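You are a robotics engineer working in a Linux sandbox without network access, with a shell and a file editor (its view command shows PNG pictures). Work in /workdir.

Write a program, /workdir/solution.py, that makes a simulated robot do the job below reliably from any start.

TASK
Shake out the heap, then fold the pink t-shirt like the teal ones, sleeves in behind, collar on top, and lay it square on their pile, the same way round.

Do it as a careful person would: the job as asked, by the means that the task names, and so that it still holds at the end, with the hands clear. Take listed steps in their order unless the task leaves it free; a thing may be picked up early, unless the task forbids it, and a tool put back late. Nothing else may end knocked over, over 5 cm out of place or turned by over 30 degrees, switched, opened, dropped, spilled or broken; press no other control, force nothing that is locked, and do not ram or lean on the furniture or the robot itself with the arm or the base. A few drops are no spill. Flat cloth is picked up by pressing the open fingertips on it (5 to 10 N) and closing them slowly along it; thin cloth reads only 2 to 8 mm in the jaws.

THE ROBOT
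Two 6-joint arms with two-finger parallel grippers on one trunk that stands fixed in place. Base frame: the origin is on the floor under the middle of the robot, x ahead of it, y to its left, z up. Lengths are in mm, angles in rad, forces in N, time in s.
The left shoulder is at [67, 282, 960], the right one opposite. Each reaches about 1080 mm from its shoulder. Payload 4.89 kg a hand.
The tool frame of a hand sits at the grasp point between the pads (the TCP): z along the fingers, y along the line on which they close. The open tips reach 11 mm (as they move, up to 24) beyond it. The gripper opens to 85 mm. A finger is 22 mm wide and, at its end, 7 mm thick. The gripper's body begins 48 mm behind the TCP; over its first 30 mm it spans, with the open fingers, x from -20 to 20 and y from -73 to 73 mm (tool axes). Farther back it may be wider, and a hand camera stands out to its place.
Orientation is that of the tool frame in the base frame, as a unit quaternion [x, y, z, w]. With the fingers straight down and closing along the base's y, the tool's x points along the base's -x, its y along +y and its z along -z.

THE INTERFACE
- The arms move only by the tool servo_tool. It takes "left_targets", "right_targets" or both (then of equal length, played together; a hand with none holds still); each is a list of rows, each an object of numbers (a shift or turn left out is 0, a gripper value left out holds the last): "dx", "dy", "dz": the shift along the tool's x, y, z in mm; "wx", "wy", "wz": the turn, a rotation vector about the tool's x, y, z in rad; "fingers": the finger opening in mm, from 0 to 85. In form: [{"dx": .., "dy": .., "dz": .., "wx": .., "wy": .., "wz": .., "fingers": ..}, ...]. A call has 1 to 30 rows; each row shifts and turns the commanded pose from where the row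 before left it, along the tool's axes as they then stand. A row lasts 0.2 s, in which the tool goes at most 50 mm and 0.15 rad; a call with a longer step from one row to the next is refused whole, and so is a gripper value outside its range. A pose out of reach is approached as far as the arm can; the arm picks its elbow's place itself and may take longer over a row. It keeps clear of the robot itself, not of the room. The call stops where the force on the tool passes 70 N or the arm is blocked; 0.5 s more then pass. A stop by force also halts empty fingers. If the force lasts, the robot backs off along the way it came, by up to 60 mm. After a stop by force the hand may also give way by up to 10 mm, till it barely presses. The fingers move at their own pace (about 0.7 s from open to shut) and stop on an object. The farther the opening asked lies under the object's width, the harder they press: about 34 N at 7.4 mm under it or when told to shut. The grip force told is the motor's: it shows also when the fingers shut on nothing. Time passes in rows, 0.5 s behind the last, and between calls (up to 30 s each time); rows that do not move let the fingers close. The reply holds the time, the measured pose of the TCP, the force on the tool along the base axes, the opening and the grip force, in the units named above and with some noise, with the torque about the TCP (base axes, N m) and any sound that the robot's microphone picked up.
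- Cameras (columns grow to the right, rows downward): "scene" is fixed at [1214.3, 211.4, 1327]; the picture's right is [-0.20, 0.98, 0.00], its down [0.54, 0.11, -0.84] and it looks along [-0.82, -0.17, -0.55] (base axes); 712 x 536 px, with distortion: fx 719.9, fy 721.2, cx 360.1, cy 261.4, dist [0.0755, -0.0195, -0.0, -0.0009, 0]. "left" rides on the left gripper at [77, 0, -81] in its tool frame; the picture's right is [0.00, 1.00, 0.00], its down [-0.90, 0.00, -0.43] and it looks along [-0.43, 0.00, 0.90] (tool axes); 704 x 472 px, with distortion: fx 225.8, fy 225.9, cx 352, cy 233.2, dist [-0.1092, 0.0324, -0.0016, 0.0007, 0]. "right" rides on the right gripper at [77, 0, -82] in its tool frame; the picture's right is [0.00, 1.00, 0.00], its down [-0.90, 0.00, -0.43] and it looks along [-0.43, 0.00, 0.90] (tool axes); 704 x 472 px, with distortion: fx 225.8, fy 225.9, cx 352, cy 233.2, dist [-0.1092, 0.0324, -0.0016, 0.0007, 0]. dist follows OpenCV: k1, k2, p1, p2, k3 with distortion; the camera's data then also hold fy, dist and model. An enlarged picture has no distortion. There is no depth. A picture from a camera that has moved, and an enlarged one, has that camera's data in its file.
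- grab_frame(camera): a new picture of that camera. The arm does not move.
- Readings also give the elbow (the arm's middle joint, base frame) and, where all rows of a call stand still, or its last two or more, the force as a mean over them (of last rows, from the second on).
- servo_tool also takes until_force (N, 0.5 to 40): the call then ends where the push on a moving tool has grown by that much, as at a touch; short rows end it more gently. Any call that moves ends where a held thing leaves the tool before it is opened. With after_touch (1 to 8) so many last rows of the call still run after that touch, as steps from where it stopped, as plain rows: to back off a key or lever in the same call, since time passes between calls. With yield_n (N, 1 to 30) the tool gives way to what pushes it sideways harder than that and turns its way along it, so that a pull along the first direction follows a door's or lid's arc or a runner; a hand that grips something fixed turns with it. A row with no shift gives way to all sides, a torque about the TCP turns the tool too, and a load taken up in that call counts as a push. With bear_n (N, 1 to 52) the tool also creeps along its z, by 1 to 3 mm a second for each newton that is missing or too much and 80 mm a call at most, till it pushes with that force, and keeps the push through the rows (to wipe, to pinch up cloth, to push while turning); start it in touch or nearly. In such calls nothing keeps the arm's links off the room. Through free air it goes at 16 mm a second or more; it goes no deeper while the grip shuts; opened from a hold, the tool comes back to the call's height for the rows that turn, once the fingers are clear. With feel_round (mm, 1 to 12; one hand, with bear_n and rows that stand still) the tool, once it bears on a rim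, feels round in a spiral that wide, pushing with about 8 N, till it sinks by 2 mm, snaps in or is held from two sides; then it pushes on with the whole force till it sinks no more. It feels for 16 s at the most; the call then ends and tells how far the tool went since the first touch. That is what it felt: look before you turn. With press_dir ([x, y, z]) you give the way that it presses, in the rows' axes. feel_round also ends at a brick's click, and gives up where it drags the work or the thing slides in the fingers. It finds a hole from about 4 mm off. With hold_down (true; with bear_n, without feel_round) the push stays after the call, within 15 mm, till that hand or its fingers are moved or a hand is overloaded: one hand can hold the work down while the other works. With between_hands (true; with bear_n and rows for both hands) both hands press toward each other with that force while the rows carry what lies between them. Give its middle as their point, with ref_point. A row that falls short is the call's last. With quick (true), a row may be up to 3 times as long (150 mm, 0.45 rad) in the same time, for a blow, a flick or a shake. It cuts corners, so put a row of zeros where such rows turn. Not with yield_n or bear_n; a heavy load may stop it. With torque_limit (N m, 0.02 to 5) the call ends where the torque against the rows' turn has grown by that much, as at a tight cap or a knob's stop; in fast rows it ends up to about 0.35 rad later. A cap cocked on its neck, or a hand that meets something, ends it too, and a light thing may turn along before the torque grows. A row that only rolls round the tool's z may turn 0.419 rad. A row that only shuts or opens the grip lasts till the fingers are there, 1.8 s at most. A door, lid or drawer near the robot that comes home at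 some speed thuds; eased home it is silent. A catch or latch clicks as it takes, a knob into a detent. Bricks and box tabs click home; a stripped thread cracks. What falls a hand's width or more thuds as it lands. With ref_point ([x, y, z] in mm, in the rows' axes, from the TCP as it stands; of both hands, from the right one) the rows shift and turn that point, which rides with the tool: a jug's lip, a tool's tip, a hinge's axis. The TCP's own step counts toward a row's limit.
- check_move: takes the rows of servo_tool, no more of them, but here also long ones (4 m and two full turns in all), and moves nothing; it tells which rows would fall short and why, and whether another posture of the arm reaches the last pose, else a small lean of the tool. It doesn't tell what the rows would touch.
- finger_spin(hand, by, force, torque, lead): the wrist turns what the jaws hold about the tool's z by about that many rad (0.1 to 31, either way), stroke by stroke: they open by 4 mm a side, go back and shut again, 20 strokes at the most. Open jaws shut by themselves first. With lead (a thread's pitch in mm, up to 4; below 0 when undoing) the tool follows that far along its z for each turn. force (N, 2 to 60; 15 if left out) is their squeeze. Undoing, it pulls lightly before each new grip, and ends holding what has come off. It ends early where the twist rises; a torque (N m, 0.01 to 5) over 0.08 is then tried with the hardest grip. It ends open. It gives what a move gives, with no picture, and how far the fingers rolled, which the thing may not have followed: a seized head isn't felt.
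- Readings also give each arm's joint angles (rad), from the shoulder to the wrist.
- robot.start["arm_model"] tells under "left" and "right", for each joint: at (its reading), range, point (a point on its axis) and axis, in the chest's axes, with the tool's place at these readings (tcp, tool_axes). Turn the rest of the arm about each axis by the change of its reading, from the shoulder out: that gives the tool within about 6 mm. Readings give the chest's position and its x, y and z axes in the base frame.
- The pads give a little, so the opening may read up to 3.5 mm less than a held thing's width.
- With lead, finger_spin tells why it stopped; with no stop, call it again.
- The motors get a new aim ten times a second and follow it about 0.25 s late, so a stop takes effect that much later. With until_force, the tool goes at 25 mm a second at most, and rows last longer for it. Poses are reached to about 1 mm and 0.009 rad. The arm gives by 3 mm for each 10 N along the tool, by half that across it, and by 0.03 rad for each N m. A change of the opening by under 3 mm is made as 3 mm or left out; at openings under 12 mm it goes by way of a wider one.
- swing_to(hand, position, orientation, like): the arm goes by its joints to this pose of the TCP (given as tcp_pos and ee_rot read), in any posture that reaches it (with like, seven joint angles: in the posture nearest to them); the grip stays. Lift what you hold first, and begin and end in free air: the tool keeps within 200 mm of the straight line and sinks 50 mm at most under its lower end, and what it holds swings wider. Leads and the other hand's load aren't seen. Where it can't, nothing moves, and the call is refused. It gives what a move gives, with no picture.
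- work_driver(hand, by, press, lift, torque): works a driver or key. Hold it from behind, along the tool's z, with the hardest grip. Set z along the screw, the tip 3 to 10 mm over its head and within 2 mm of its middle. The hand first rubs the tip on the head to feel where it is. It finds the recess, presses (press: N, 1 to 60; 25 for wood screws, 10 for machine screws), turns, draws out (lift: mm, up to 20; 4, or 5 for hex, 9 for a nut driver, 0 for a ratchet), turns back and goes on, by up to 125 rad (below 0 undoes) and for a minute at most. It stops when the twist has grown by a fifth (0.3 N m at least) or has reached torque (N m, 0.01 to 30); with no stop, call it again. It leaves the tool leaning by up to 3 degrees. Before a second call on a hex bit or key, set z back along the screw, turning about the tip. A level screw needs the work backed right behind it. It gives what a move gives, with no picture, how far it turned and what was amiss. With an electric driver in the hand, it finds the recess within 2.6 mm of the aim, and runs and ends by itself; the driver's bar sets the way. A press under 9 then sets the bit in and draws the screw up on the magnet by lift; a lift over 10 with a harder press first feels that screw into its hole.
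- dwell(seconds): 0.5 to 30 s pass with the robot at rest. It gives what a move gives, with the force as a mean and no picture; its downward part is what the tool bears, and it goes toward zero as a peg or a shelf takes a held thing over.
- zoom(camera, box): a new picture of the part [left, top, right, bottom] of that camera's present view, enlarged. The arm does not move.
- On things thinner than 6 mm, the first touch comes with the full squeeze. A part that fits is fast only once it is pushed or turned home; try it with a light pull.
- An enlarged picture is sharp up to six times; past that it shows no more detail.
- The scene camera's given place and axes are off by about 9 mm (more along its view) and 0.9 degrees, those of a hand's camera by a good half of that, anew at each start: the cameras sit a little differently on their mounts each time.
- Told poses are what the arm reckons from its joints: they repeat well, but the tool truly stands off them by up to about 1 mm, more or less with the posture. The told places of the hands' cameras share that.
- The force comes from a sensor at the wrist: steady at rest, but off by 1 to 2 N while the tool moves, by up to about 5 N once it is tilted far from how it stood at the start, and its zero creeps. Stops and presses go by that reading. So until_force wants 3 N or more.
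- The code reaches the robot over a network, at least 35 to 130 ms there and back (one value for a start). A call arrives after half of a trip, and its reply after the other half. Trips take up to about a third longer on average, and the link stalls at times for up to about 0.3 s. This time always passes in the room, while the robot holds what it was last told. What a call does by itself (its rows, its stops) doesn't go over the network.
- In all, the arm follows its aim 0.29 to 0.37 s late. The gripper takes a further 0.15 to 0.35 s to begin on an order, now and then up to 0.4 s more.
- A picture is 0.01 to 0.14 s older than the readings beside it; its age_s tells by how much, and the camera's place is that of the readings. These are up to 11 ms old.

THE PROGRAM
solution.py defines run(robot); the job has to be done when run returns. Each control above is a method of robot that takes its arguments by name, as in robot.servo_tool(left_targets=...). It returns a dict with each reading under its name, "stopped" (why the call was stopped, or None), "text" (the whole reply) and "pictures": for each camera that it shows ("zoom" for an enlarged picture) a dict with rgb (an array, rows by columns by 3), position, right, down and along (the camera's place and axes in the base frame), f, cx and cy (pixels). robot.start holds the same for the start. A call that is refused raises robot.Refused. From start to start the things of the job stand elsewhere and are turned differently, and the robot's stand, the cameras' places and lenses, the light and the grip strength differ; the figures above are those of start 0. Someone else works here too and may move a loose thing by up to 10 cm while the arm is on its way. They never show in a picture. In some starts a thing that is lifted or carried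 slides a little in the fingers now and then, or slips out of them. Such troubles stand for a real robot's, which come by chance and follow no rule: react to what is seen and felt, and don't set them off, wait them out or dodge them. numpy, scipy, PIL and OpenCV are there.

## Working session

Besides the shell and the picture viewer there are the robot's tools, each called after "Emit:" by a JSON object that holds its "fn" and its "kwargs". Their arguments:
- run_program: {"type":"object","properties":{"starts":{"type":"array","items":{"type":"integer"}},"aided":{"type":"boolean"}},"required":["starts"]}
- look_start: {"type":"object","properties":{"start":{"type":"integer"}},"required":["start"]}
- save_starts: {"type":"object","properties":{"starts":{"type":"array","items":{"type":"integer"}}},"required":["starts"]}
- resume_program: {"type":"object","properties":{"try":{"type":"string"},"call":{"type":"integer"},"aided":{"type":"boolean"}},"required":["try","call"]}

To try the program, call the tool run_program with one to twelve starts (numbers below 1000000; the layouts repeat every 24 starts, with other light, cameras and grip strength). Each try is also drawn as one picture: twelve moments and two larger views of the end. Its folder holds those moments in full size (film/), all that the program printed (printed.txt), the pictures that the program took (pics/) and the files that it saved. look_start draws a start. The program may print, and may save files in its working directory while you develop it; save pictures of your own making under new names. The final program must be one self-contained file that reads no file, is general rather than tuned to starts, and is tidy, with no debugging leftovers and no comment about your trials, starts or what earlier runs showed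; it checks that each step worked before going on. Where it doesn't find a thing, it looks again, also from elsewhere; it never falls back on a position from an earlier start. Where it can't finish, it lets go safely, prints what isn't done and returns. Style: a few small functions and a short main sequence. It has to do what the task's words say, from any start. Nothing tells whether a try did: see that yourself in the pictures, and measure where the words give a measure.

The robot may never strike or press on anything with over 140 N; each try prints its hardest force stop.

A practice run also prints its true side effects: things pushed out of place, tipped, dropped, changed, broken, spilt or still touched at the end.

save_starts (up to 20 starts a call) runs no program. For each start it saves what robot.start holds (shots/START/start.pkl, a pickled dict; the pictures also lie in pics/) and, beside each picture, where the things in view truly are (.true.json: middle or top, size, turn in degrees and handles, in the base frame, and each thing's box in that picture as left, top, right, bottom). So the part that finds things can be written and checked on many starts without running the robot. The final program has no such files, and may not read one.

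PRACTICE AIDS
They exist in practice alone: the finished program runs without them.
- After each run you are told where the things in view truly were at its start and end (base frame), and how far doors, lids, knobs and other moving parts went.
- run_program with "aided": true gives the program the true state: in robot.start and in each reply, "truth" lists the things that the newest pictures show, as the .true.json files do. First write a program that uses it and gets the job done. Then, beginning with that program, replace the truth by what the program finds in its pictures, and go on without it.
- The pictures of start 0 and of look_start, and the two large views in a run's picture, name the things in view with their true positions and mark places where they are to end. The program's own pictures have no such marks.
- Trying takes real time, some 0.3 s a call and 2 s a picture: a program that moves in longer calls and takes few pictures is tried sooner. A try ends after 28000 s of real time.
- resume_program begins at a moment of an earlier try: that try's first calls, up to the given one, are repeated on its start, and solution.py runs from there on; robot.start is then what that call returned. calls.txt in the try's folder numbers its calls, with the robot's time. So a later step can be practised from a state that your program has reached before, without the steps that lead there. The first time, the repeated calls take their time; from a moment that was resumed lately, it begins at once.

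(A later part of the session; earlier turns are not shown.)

Emit:
{"fn": "run_program", "kwargs": {"starts": [864,865,866,867,871,872,875,879,881,882,885,886]}}

```text
start 864: the program ran to its end; ended at 185 s after 109 calls; force stops 0; side effects: none; picture: runs/011_start864/film.png
truly, at the start (base frame, mm): pink t-shirt middle [718.0, 7.0, 773.0], its own corners (two of the hem, then the upper outer ends) [[632.0, 49.0, 746.0], [686.0, -21.0, 742.0], [733.0, -98.0, 742.0], [748.0, 104.0, 741.0]], the middle of its top edge [809.0, -23.0, 755.0], 23% lying open; folded teal t-shirt middle [474.0, 314.0, 779.0], turned -138.0 degrees; folded teal t-shirt middle [474.0, 306.0, 759.0], turned -140.0 degrees; laundry board middle [475.0, 306.0, 744.0], turned -139.0 degrees
truly, at the end (base frame, mm): pink t-shirt middle [473.0, 319.0, 802.0], its own corners (two of the hem, then the upper outer ends) [[570.0, 290.0, 799.0], [492.0, 211.0, 799.0], [470.0, 319.0, 794.0], [502.0, 332.0, 801.0]], the middle of its top edge [539.0, 257.0, 804.0], 30% lying open; folded teal t-shirt middle [473.0, 315.0, 779.0], turned -138.0 degrees; folded teal t-shirt middle [473.0, 307.0, 759.0], turned -140.0 degrees; laundry board middle [475.0, 307.0, 744.0], turned -139.0 degrees

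start 865: the program ran to its end; ended at 189 s after 102 calls; force stops 0; side effects: none; picture: runs/011_start865/film.png
truly, at the start (base frame, mm): pink t-shirt middle [800.0, 71.0, 773.0], its own corners (two of the hem, then the upper outer ends) [[765.0, 161.0, 746.0], [758.0, 72.0, 742.0], [739.0, -16.0, 742.0], [888.0, 122.0, 741.0]], the middle of its top edge [846.0, -13.0, 755.0], 23% lying open; folded teal t-shirt middle [803.0, 461.0, 779.0], turned 178.0 degrees; folded teal t-shirt middle [797.0, 455.0, 759.0], turned 176.0 degrees; laundry board middle [799.0, 455.0, 744.0], turned 177.0 degrees
truly, at the end (base frame, mm): pink t-shirt middle [813.0, 455.0, 804.0], its own corners (two of the hem, then the upper outer ends) [[918.0, 493.0, 767.0], [870.0, 364.0, 755.0], [803.0, 410.0, 813.0], [824.0, 547.0, 803.0]], the middle of its top edge [885.0, 416.0, 780.0], 24% lying open; folded teal t-shirt middle [748.0, 469.0, 779.0], turned 177.0 degrees; folded teal t-shirt middle [797.0, 455.0, 759.0], turned 176.0 degrees; laundry board middle [799.0, 455.0, 744.0], turned 177.0 degrees

start 866: the program ran to its end; ended at 171 s after 88 calls; force stops 0; side effects: none; picture: runs/011_start866/film.png
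truly, at the start (base frame, mm): pink t-shirt middle [687.0, -231.0, 773.0], its own corners (two of the hem, then the upper outer ends) [[669.0, -137.0, 746.0], [646.0, -224.0, 742.0], [612.0, -307.0, 742.0], [782.0, -198.0, 741.0]], the middle of its top edge [717.0, -323.0, 755.0], 23% lying open; folded teal t-shirt middle [697.0, 137.0, 779.0], turned 174.0 degrees; folded teal t-shirt middle [691.0, 132.0, 759.0], turned 172.0 degrees
truly, at the end (base frame, mm): pink t-shirt middle [684.0, 132.0, 807.0], its own corners (two of the hem, then the upper outer ends) [[797.0, 124.0, 795.0], [774.0, 40.0, 787.0], [687.0, 112.0, 817.0], [642.0, 203.0, 812.0]], the middle of its top edge [764.0, 110.0, 809.0], 25% lying open; folded teal t-shirt middle [697.0, 137.0, 779.0], turned 174.0 degrees; folded teal t-shirt middle [691.0, 132.0, 759.0], turned 172.0 degrees; laundry board middle [693.0, 131.0, 744.0], turned 173.0 degrees

start 867: the program ran to its end; ended at 177 s after 100 calls; force stops 1, the hardest at 70 N; side effects: none; picture: runs/011_start867/film.png
truly, at the start (base frame, mm): pink t-shirt middle [614.0, 495.0, 773.0], its own corners (two of the hem, then the upper outer ends) [[522.0, 520.0, 746.0], [588.0, 461.0, 742.0], [648.0, 394.0, 742.0], [626.0, 595.0, 741.0]], the middle of its top edge [709.0, 482.0, 755.0], 23% lying open; folded teal t-shirt middle [300.0, 770.0, 779.0], turned -132.0 degrees; folded teal t-shirt middle [301.0, 762.0, 759.0], turned -135.0 degrees; laundry board middle [302.0, 763.0, 744.0], turned -133.0 degrees
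truly, at the end (base frame, mm): pink t-shirt middle [565.0, 526.0, 748.0], its own corners (two of the hem, then the upper outer ends) [[772.0, 531.0, 745.0], [697.0, 396.0, 755.0], [483.0, 444.0, 741.0], [494.0, 554.0, 766.0]], the middle of its top edge [405.0, 594.0, 742.0], 62% lying open; folded teal t-shirt middle [300.0, 770.0, 779.0], turned -132.0 degrees; folded teal t-shirt middle [301.0, 762.0, 759.0], turned -135.0 degrees; laundry board middle [302.0, 763.0, 744.0], turned -133.0 degrees
Not done: row 1 steps farther than a row can; nothing moved

start 871: the program ran to its end; ended at 187 s after 102 calls; force stops 0; side effects: none; picture: runs/011_start871/film.png
truly, at the start (base frame, mm): pink t-shirt middle [410.0, 272.0, 773.0], its own corners (two of the hem, then the upper outer ends) [[400.0, 367.0, 746.0], [369.0, 284.0, 742.0], [328.0, 203.0, 742.0], [508.0, 297.0, 741.0]], the middle of its top edge [432.0, 178.0, 755.0], 23% lying open; folded teal t-shirt middle [388.0, 658.0, 779.0], turned 176.0 degrees; folded teal t-shirt middle [382.0, 653.0, 759.0], turned 173.0 degrees; laundry board middle [383.0, 652.0, 744.0], turned 175.0 degrees
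truly, at the end (base frame, mm): pink t-shirt middle [393.0, 649.0, 799.0], its own corners (two of the hem, then the upper outer ends) [[490.0, 732.0, 759.0], [476.0, 544.0, 762.0], [398.0, 571.0, 803.0], [374.0, 711.0, 798.0]], the middle of its top edge [466.0, 647.0, 776.0], 31% lying open; folded teal t-shirt middle [336.0, 667.0, 779.0], turned 176.0 degrees; folded teal t-shirt middle [382.0, 653.0, 759.0], turned 173.0 degrees; laundry board middle [383.0, 652.0, 744.0], turned 175.0 degrees

start 872: the program ran to its end; ended at 188 s after 106 calls; force stops 0; side effects: none; picture: runs/011_start872/film.png
truly, at the start (base frame, mm): pink t-shirt middle [669.0, 421.0, 773.0], its own corners (two of the hem, then the upper outer ends) [[604.0, 491.0, 746.0], [629.0, 406.0, 742.0], [645.0, 317.0, 742.0], [732.0, 500.0, 741.0]], the middle of its top edge [743.0, 360.0, 755.0], 23% lying open; folded teal t-shirt middle [328.0, 661.0, 779.0], turned -123.0 degrees; folded teal t-shirt middle [330.0, 653.0, 759.0], turned -126.0 degrees; laundry board middle [331.0, 654.0, 744.0], turned -124.0 degrees
truly, at the end (base frame, mm): pink t-shirt middle [333.0, 656.0, 801.0], its own corners (two of the hem, then the upper outer ends) [[448.0, 672.0, 769.0], [368.0, 541.0, 789.0], [258.0, 602.0, 807.0], [383.0, 679.0, 794.0]], the middle of its top edge [392.0, 609.0, 785.0], 31% lying open; folded teal t-shirt middle [306.0, 679.0, 779.0], turned -123.0 degrees; folded teal t-shirt middle [330.0, 655.0, 759.0], turned -126.0 degrees; laundry board middle [331.0, 655.0, 744.0], turned -124.0 degrees

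start 875: the program ran to its end; ended at 166 s after 93 calls; force stops 0; side effects: none; picture: runs/011_start875/film.png
truly, at the start (base frame, mm): pink t-shirt middle [454.0, 320.0, 773.0], its own corners (two of the hem, then the upper outer ends) [[426.0, 411.0, 746.0], [412.0, 324.0, 742.0], [387.0, 237.0, 742.0], [545.0, 364.0, 741.0]], the middle of its top edge [494.0, 232.0, 755.0], 23% lying open; folded teal t-shirt middle [450.0, 705.0, 779.0], turned -177.0 degrees; folded teal t-shirt middle [445.0, 698.0, 759.0], turned 180.0 degrees; laundry board middle [446.0, 698.0, 744.0], turned -179.0 degrees
truly, at the end (base frame, mm): pink t-shirt middle [452.0, 702.0, 800.0], its own corners (two of the hem, then the upper outer ends) [[552.0, 762.0, 775.0], [561.0, 665.0, 771.0], [412.0, 629.0, 798.0], [450.0, 722.0, 801.0]], the middle of its top edge [531.0, 699.0, 803.0], 30% lying open; folded teal t-shirt middle [406.0, 706.0, 779.0], turned -178.0 degrees; folded teal t-shirt middle [445.0, 698.0, 759.0], turned 180.0 degrees; laundry board middle [446.0, 698.0, 744.0], turned -179.0 degrees

start 879: the program ran to its end; ended at 166 s after 87 calls; force stops 0; side effects: none; picture: runs/011_start879/film.png
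truly, at the start (base frame, mm): pink t-shirt middle [741.0, -308.0, 773.0], its own corners (two of the hem, then the upper outer ends) [[689.0, -227.0, 746.0], [700.0, -316.0, 742.0], [700.0, -406.0, 742.0], [817.0, -240.0, 741.0]], the middle of its top edge [804.0, -381.0, 755.0], 23% lying open; folded teal t-shirt middle [649.0, 105.0, 779.0], turned 172.0 degrees; folded teal t-shirt middle [643.0, 100.0, 759.0], turned 169.0 degrees; laundry board middle [644.0, 99.0, 744.0], turned 170.0 degrees
truly, at the end (base frame, mm): pink t-shirt middle [650.0, 115.0, 804.0], its own corners (two of the hem, then the upper outer ends) [[698.0, 2.0, 797.0], [582.0, 17.0, 802.0], [578.0, 138.0, 799.0], [709.0, 166.0, 810.0]], the middle of its top edge [656.0, 25.0, 796.0], 30% lying open; folded teal t-shirt middle [649.0, 105.0, 779.0], turned 172.0 degrees; folded teal t-shirt middle [643.0, 100.0, 759.0], turned 169.0 degrees; laundry board middle [644.0, 99.0, 744.0], turned 170.0 degrees

start 881: the program ran to its end; ended at 159 s after 86 calls; force stops 0; side effects: none; picture: runs/011_start881/film.png
truly, at the start (base frame, mm): pink t-shirt middle [473.0, -171.0, 773.0], its own corners (two of the hem, then the upper outer ends) [[526.0, -91.0, 746.0], [449.0, -136.0, 742.0], [367.0, -173.0, 742.0], [565.0, -213.0, 741.0]], the middle of its top edge [431.0, -258.0, 755.0], 23% lying open
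truly, at the end (base frame, mm): pink t-shirt middle [744.0, 171.0, 801.0], its own corners (two of the hem, then the upper outer ends) [[853.0, 152.0, 763.0], [798.0, 79.0, 767.0], [760.0, 134.0, 790.0], [735.0, 249.0, 798.0]], the middle of its top edge [820.0, 158.0, 800.0], 26% lying open; folded teal t-shirt middle [688.0, 200.0, 779.0], turned 148.0 degrees; folded teal t-shirt middle [728.0, 166.0, 759.0], turned 145.0 degrees; laundry board middle [729.0, 165.0, 744.0], turned 147.0 degrees

start 882: the program ran to its end; ended at 218 s after 125 calls; force stops 1, the hardest at 70 N; side effects: none; picture: runs/011_start882/film.png
truly, at the start (base frame, mm): pink t-shirt middle [843.0, 124.0, 773.0], its own corners (two of the hem, then the upper outer ends) [[809.0, 214.0, 746.0], [801.0, 125.0, 742.0], [782.0, 37.0, 742.0], [931.0, 174.0, 741.0]], the middle of its top edge [888.0, 40.0, 755.0], 22% lying open; folded teal t-shirt middle [809.0, 571.0, 779.0], turned 177.0 degrees; folded teal t-shirt middle [803.0, 565.0, 759.0], turned 174.0 degrees; laundry board middle [804.0, 565.0, 744.0], turned 176.0 degrees
truly, at the end (base frame, mm): pink t-shirt middle [811.0, 566.0, 800.0], its own corners (two of the hem, then the upper outer ends) [[887.0, 455.0, 758.0], [737.0, 475.0, 799.0], [690.0, 562.0, 770.0], [894.0, 567.0, 794.0]], the middle of its top edge [804.0, 477.0, 796.0], 33% lying open; folded teal t-shirt middle [809.0, 572.0, 779.0], turned 177.0 degrees; folded teal t-shirt middle [803.0, 565.0, 759.0], turned 174.0 degrees; laundry board middle [804.0, 565.0, 744.0], turned 176.0 degrees

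start 885: the program ran to its end; ended at 163 s after 90 calls; force stops 0; side effects: none; picture: runs/011_start885/film.png
truly, at the start (base frame, mm): pink t-shirt middle [737.0, -321.0, 773.0], its own corners (two of the hem, then the upper outer ends) [[741.0, -226.0, 746.0], [698.0, -304.0, 742.0], [646.0, -377.0, 742.0], [837.0, -310.0, 741.0]], the middle of its top edge [745.0, -417.0, 755.0], 22% lying open; folded teal t-shirt middle [641.0, 128.0, 779.0], turned -174.0 degrees; folded teal t-shirt middle [636.0, 121.0, 759.0], turned -177.0 degrees; laundry board middle [638.0, 121.0, 744.0], turned -176.0 degrees
truly, at the end (base frame, mm): pink t-shirt middle [642.0, 128.0, 802.0], its own corners (two of the hem, then the upper outer ends) [[690.0, 29.0, 799.0], [581.0, 31.0, 802.0], [625.0, 103.0, 795.0], [705.0, 189.0, 799.0]], the middle of its top edge [632.0, 38.0, 796.0], 30% lying open; folded teal t-shirt middle [641.0, 129.0, 779.0], turned -174.0 degrees; folded teal t-shirt middle [636.0, 122.0, 759.0], turned -177.0 degrees; laundry board middle [638.0, 122.0, 744.0], turned -176.0 degrees

start 886: the program ran to its end; ended at 207 s after 115 calls; force stops 0; side effects: none; picture: runs/011_start886/film.png
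truly, at the start (base frame, mm): pink t-shirt middle [607.0, 192.0, 773.0], its own corners (two of the hem, then the upper outer ends) [[600.0, 287.0, 746.0], [567.0, 204.0, 742.0], [525.0, 125.0, 742.0], [706.0, 216.0, 741.0]], the middle of its top edge [628.0, 98.0, 755.0], 23% lying open; folded teal t-shirt middle [658.0, 634.0, 779.0], turned 171.0 degrees; folded teal t-shirt middle [651.0, 629.0, 759.0], turned 169.0 degrees; laundry board middle [653.0, 628.0, 744.0], turned 170.0 degrees
truly, at the end (base frame, mm): pink t-shirt middle [662.0, 631.0, 803.0], its own corners (two of the hem, then the upper outer ends) [[775.0, 677.0, 757.0], [703.0, 518.0, 766.0], [689.0, 630.0, 796.0], [672.0, 633.0, 803.0]], the middle of its top edge [722.0, 567.0, 796.0], 29% lying open; folded teal t-shirt middle [643.0, 639.0, 779.0], turned 171.0 degrees; folded teal t-shirt middle [651.0, 629.0, 759.0], turned 169.0 degrees; laundry board middle [652.0, 628.0, 744.0], turned 170.0 degrees
```

```bash
cd /workdir; ls; ls runs | tail -15; wc -l src/*; cat dev/build.sh
```

```text
__pycache__
dev
pics
runs
shots
solution.py
src
start0
010_start14
010_start19
010_start4
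011_start864
011_start865
011_start866
011_start867
011_start871
011_start872
011_start875
011_start879
011_start881
011_start882
011_start885
011_start886
  213 src/a_core.py
  106 src/b_plan.py
  102 src/c_see.py
  306 src/d_job.py
  260 src/e_steps.py
   54 src/z_dbg.py
 1041 total
cd /workdir/src; cat a_core.py b_plan.py c_see.py d_job.py e_steps.py > ../solution.py
[ "$1" = clean ] || cat z_dbg.py >> ../solution.py
```

```bash
cd /workdir; cat src/a_core.py src/b_plan.py
```

```text
"""Shakes out the pink T-shirt, folds it like the teal ones and lays it on their pile.

Lengths are in mm and angles in rad, in the robot's base frame.
"""
import contextlib
import heapq
import itertools

import cv2
import numpy as np
from scipy import ndimage
from scipy.spatial.transform import Rotation

HANDS = ("left", "right")
OTHER = {"left": "right", "right": "left"}
UP = np.array([0.0, 0.0, 1.0])

UPPER_ARM, FOREARM, WRIST_SIDE, WRIST_AHEAD, TOOL = 425.0, 392.0, 134.0, 100.0, 242.0
TIP = 24.5                                  # shut fingertips beyond the TCP
CAMERA = np.array([77.0, 0.0, -81.0])       # in the tool frame
VIEW = [150, 0, 550, 290]                   # the part of a hand's picture that the fingers leave free

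HOVER = 130.0                               # empty hands travel this high over the table
HOLDING = 1.0                               # least opening with cloth in the jaws
LENGTH, BODY, SLEEVE = 395.0, 150.0, 235.0  # room that the open shirt needs: length and half widths
BOARD = 36.0                                # room left round the pile for its board


class Trouble(Exception):
    """A step did not work."""


# ---------------------------------------------------------------- geometry

def norm(v):
    return np.linalg.norm(v, axis=-1)


def unit(v):
    return np.asarray(v, float) / np.maximum(norm(v), 1e-9)[..., None]


def heading(angle):
    return np.stack([np.cos(angle), np.sin(angle)], -1)


def bearing(v):
    return np.arctan2(v[..., 1], v[..., 0])


def across(v):
    """The level direction a quarter turn to the left of v."""
    return np.stack([-v[..., 1], v[..., 0]], -1)


def wrap(angle):
    return (angle + np.pi) % (2 * np.pi) - np.pi


def midway(values):
    return (values.min(0) + values.max(0)) / 2


class Frame:
    """Level coordinates: along a bearing from an origin, and aside to its left."""

    def __init__(self, origin, angle):
        self.origin, self.angle = np.asarray(origin, float), float(angle)
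        self.axes = np.array([heading(angle), across(heading(angle))])

    def at(self, along, aside=0.0):
        return self.origin + np.stack(np.broadcast_arrays(along, aside), -1) @ self.axes

    def of(self, points):
        return (points - self.origin) @ self.axes.T


# ---------------------------------------------------------------- arms

def tool_axes(pose):
    """A pose is the place of the shut fingertips, a yaw, and a level vector by which the fingers lean."""
    pose = np.asarray(pose, float)
    flat = pose.reshape(-1, 6)
    lean = Rotation.from_rotvec(np.c_[flat[:, 5], -flat[:, 4], np.zeros(len(flat))])
    turn = lean * Rotation.from_rotvec(np.outer(flat[:, 3], UP))
    return (turn.as_matrix() * [-1, 1, -1]).reshape(*pose.shape[:-1], 3, 3)


def moved(pose, level=(0, 0), up=0.0, lean=(0, 0)):
    return pose + np.r_[level, up, 0, lean]


class Arm:
    """Where an arm's links are at a pose, with the elbow up."""

    def __init__(self, start, hand):
        self.base = np.add(start["chest position"], start["arm_model"][hand]["point"][0])
        self.inward = -np.sign(self.base[1])

    def distance(self, point):
        return norm(point[..., :2] - self.base[:2])

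    def azimuth(self, point):
        side = np.arcsin(WRIST_SIDE / np.maximum(self.distance(point), WRIST_SIDE))
        return bearing(point[..., :2] - self.base[:2]) - self.inward * side

    def upright(self, place, height):
        return np.r_[place, height, self.azimuth(place), 0, 0]

    def swing(self, a, b, count):
        """Poses from a to b, round the arm's base."""
        poses = np.linspace(a, b, count)
        offsets = np.array([a[:2], b[:2]]) - self.base[:2]
        radii, angles = np.linspace(*norm(offsets), count), np.linspace(*bearing(offsets), count)
        poses[:, :2] = self.base[:2] + radii[:, None] * heading(angles)
        return poses

    def links(self, pose):
        """Returns the room to the nearest limit of the joints (mm) and spheres (x, y, z, r) round the links."""
        axes = tool_axes(pose)
        fingers = axes[..., 2]
        tcp = pose[..., :3] - TIP * fingers
        wrist = tcp - TOOL * fingers
        azimuth = self.azimuth(wrist)
        out = np.stack([np.cos(azimuth), np.sin(azimuth), 0 * azimuth], -1)
        pitch = np.cross(UP, out)
        side, ahead = self.inward * pitch, unit(np.cross(fingers, pitch))
        knuckle = wrist - WRIST_AHEAD * ahead
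        span = knuckle - WRIST_SIDE * side - self.base
        cosine = (UPPER_ARM ** 2 + norm(span) ** 2 - FOREARM ** 2) / (2 * UPPER_ARM * norm(span))
        rise = np.arctan2(span[..., 2], (span * out).sum(-1)) + np.arccos(np.clip(cosine, -1, 1))
        elbow = self.base + UPPER_ARM * (np.cos(rise)[..., None] * out + np.sin(rise)[..., None] * UP)
        roll = np.arctan2((axes[..., 1] * ahead).sum(-1), -(axes[..., 0] * ahead).sum(-1))
        room = np.min([UPPER_ARM + FOREARM - 12 - norm(span), (span * out).sum(-1) - 170,
                       200 * (2.95 - np.abs(roll)), 200 * (3.3 - np.abs(pose[..., 3] - azimuth))], axis=0)
        jaws, body = axes[..., 1], tcp - 65 * fingers
        parts = [(self.base + WRIST_SIDE * side, elbow + WRIST_SIDE * side, 5, 65),
                 (elbow, self.base + span, 6, 52),
                 (knuckle - 70 * side, knuckle - 15 * ahead, 2, 50),
                 (wrist + 10 * ahead, tcp - 110 * fingers, 4, 48),
                 (wrist - 25 * fingers, tcp + axes @ CAMERA, 2, np.array([48, 30])),
                 (body - 42 * jaws, body + 42 * jaws, 2, 28)]
        spheres = [np.concatenate([a + t * (b - a), np.full(a.shape[:-1] + (1,), r)], -1)
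                   for a, b, n, radii in parts for t, r in zip(np.linspace(0, 1, n), np.broadcast_to(radii, n))]
        return room, np.stack(spheres, -2)


def gap(a, b):
    """Least distance between two sets of spheres."""
    p, q = a[..., :3], b[..., :3]
    squares = (p * p).sum(-1)[..., :, None] + (q * q).sum(-1)[..., None, :] - 2 * p @ q.swapaxes(-1, -2)
    return (np.sqrt(np.abs(squares)) - a[..., :, None, 3] - b[..., None, :, 3]).min((-1, -2))


class Rig:
    """Moves the hands through poses in the base frame and keeps the newest readings."""

    def __init__(self, robot):
        self.robot, self.reading = robot, robot.start
        self.arm = {hand: Arm(robot.start, hand) for hand in HANDS}
        self.pose = {hand: self.measured(hand) for hand in HANDS}

    def measured(self, hand):
        axes = Rotation.from_quat(self.reading[hand + "_ee_rot"]).as_matrix()
        tcp, fingers = np.array(self.reading[hand + "_tcp_pos"]), axes[:, 2]
        pose = np.r_[tcp + TIP * fingers, 0.0, unit(fingers[:2]) * np.arccos(np.clip(-fingers[2], -1, 1))]
        upright = tool_axes(pose).T @ axes
        azimuth = self.arm[hand].azimuth(tcp - TOOL * fingers)
        pose[3] = azimuth + wrap(-np.arctan2(upright[1, 0], upright[0, 0]) - azimuth)
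        return pose

    def holds(self, hand):
        return self.reading[hand + "_gripper_width"] >= HOLDING

    def push(self, hand):
        return self.reading[hand + "_ft_force"][2]

    def paths(self, ways, step, turn=0.14):
        """Equally many poses for each hand, from where it is through its waypoints, in short enough steps."""
        ways = {hand: np.vstack([self.pose[hand], way]) for hand, way in ways.items()}
        legs = np.array([np.diff(way, axis=0) for way in ways.values()])
        rows = np.maximum((norm(legs[..., :3]) + TIP * norm(legs[..., 4:])) / step, norm(legs[..., 3:]) / turn)
        counts = np.ceil(rows.max(0) + 1e-6).astype(int)
        return {hand: np.vstack([np.linspace(a, b, n + 1)[1:] for a, b, n in zip(way, way[1:], counts)])
                for hand, way in ways.items()}

    def play(self, paths, fingers=None, **options):
        """Plays equally long lists of poses, one row each. Tells whether the hands got to their ends."""
        rows = {}
        for hand, path in paths.items():
            poses = np.vstack([self.pose[hand], path])
            axes = tool_axes(poses)
            shift = np.einsum("nij,ni->nj", axes[:-1], np.diff(poses[:, :3] - TIP * axes[..., 2], axis=0))
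            turn = Rotation.from_matrix(axes[:-1].transpose(0, 2, 1) @ axes[1:]).as_rotvec()
            grip = {} if fingers is None else {"fingers": float(fingers)}
            rows[hand] = [dict(zip(("dx", "dy", "dz", "wx", "wy", "wz"), row), **grip)
                          for row in np.c_[shift, turn].tolist()]
        for first in range(0, len(path), 30):
            targets = {hand + "_targets": rows[hand][first:first + 30] for hand in rows}
            self.reading = self.robot.servo_tool(**targets, **options)
            aims = {hand: np.array(path[first:first + 30][-1]) for hand, path in paths.items()}
            now = {hand: self.measured(hand) for hand in paths}
            if self.reading["stopped"] or any(norm(now[hand][:3] - aims[hand][:3]) > 12 for hand in paths):
                self.pose.update(now)
                return False
            self.pose.update(aims)
        return True

    def go(self, ways, step=45.0, **options):
        return self.play(self.paths(ways, step), **options)

    def dash(self, ways, **options):
        return self.play(self.paths(ways, 140.0, 0.42), quick=True, **options)


# ---------------------------------------------------------------- choosing postures and routes

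TILTS = [(0, 0)] + [(tilt, side) for tilt in (0.2, 0.4, 0.6, 0.8, 1.0) for side in range(12)]
LEANS = np.array([tilt * heading(side * np.pi / 6) for tilt, side in TILTS])     # ahead and left of the yaw
LEVEL = np.array([side % 6 == 0 and tilt < 0.9 for tilt, side in TILTS])         # both fingertips equally high
BENDS = np.square(LEANS[:, None] - LEANS).sum(-1)
OUT_OF_REACH = 100.0                                                             # cost of a way that can't be gone


def shortfall(margin):
    """Cost of a margin in mm: none from 30 mm on, prohibitive under zero."""
    return np.square(np.maximum(30 - margin, 0) / 30) + np.where(margin < 0, OUT_OF_REACH, 0)


def cheapest(costs):
    """The run of leans, one for each stop, with the least cost. The lean stays while a hand picks up or lets go."""
    total, back = costs[0], []
    for index, cost in enumerate(costs[1:], 1):
        options = total + (2 if 2 < index < len(costs) - 1 else 1e4) * BENDS
        back.append(options.argmin(1))
        total = options.min(1) + cost
    run = [total.argmin()]
    for choice in back[::-1]:
        run.append(choice[run[-1]])
    return total.min(), np.array(run[::-1])


class Way:
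    """One hand's stops (x, y, z, yaw) with every lean that it might take at them.

    They are: above the cloth, on it open, on it shut, those of the carry, and above the last of these.
    """

    def __init__(self, arm, stops, floor, penalty):
        ahead = heading(stops[:, 3:])
        leans = LEANS[:, :1] * ahead + LEANS[:, 1:] * across(ahead)
        self.arm, self.poses = arm, np.concatenate([stops[:, None].repeat(len(LEANS), 1), leans], -1)
        room, self.spheres = arm.links(self.poses)
        clearance = (self.spheres[..., 2] - self.spheres[..., 3] - floor(self.spheres[..., :2])).min(-1)
        self.costs = 0.6 * np.square(LEANS).sum(-1) + shortfall(room) + shortfall(2 * clearance - 10)
        self.costs[1] = np.where(LEVEL, self.costs[1] + penalty, np.inf)
        self.cost, self.run = cheapest(self.costs)

    def chosen(self, values, run):
        return values[np.arange(len(values)), run]

    def beside(self, other, other_run):
        """The cost of both ways and this one's leans, given the other's."""
        distance = gap(self.spheres, other.chosen(other.spheres, other_run)[:, None])
        cost, run = cheapest(self.costs + shortfall(distance))
        return cost + other.chosen(other.costs, other_run).sum(), run


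def postures(ways):
    """The cost and the poses of the best of the ways that are offered for one hand or for each of two."""
    best = np.inf, ()
    for choice in sorted(itertools.product(*ways), key=lambda choice: sum(way.cost for way in choice))[:8]:
        cost, runs = sum(way.cost for way in choice), [way.run for way in choice]
        if cost >= best[0]:
            break
        if len(choice) == 2:
            for turn in (0, 1, 0):
                cost, runs[turn] = choice[turn].beside(choice[1 - turn], runs[1 - turn])
        poses = [way.chosen(way.poses, run) for way, run in zip(choice, runs)]
        rooms, spheres = zip(*(way.arm.links(np.linspace(own[:-1], own[1:], 5)) for way, own in zip(choice, poses)))
        cost += shortfall(8 + min(np.min(rooms), gap(*spheres).min() if len(choice) == 2 else np.inf))
        if cost < best[0]:
            best = cost, poses
    return best


def detours(arm, pose):
    """Poses drawn back, swung outward or raised from a given one."""
    offset = pose[:2] - arm.base[:2]
    for back, outward, up in ((220, 0, 40), (0, 0.4, 0), (250, 0.6, 120), (60, 0, 220)):
        place = arm.base[:2] + max(norm(offset) - back, 430) * heading(bearing(offset) - arm.inward * outward)
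        upright = arm.upright(place, pose[2] + up)
        upright[3] += np.clip(pose[3] - arm.azimuth(pose), -2.4, 2.4)
        yield upright if back else np.r_[upright[:4], Frame((0, 0), -arm.inward * outward).at(*pose[4:])]


def route(arms, starts, goals, margin):
    """The quickest list of poses for both hands by which they get to their goals and keep clear of each other."""
    nodes = [np.array([starts[hand], goals[hand], *detours(arms[hand], starts[hand]),
                       *detours(arms[hand], goals[hand])]) for hand in HANDS]
    rows = [np.maximum(norm(n[:, None, :3] - n[:, :3]) / 130, norm(n[:, None, 3:] - n[:, 3:]) / 0.4) for n in nodes]
    links = [arms[hand].links(np.array([[arms[hand].swing(a, b, 25) for b in own] for a in own]))
             for hand, own in zip(HANDS, nodes)]
    (left_room, left), (right_room, right) = links
    least_gap = min(margin, *(gap(left[i, i, 0], right[i, i, 0]) - 2 for i in (0, 1)))
    usable = [room.min(-1) > min(0, room[0, 0, 0], room[1, 1, 0]) - 4 for room in (left_room, right_room)]
    queue, done = [(0.0, 0.0, [(0, 0)])], set()
    while queue:
        _, cost, steps = heapq.heappop(queue)
        (i, j), (before_i, before_j) = steps[-1], steps[-2:][0]
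        if (i, j) in done or gap(left[before_i, i], right[before_j, j]).min() < least_gap:
            continue
        if (i, j) == (1, 1):
            return [{"left": nodes[0][i], "right": nodes[1][j]} for i, j in steps]
        done.add((i, j))
        for k, m in itertools.product(np.flatnonzero(usable[0][i]), np.flatnonzero(usable[1][j])):
            total = cost + 2 + max(rows[0][i, k], rows[1][j, m]) + 0.2 * (rows[0][i, k] + rows[1][j, m])
            heapq.heappush(queue, (total + max(rows[0][k, 1], rows[1][m, 1]), total, steps + [(k, m)]))
    raise Trouble("the arms find no way round each other")
```

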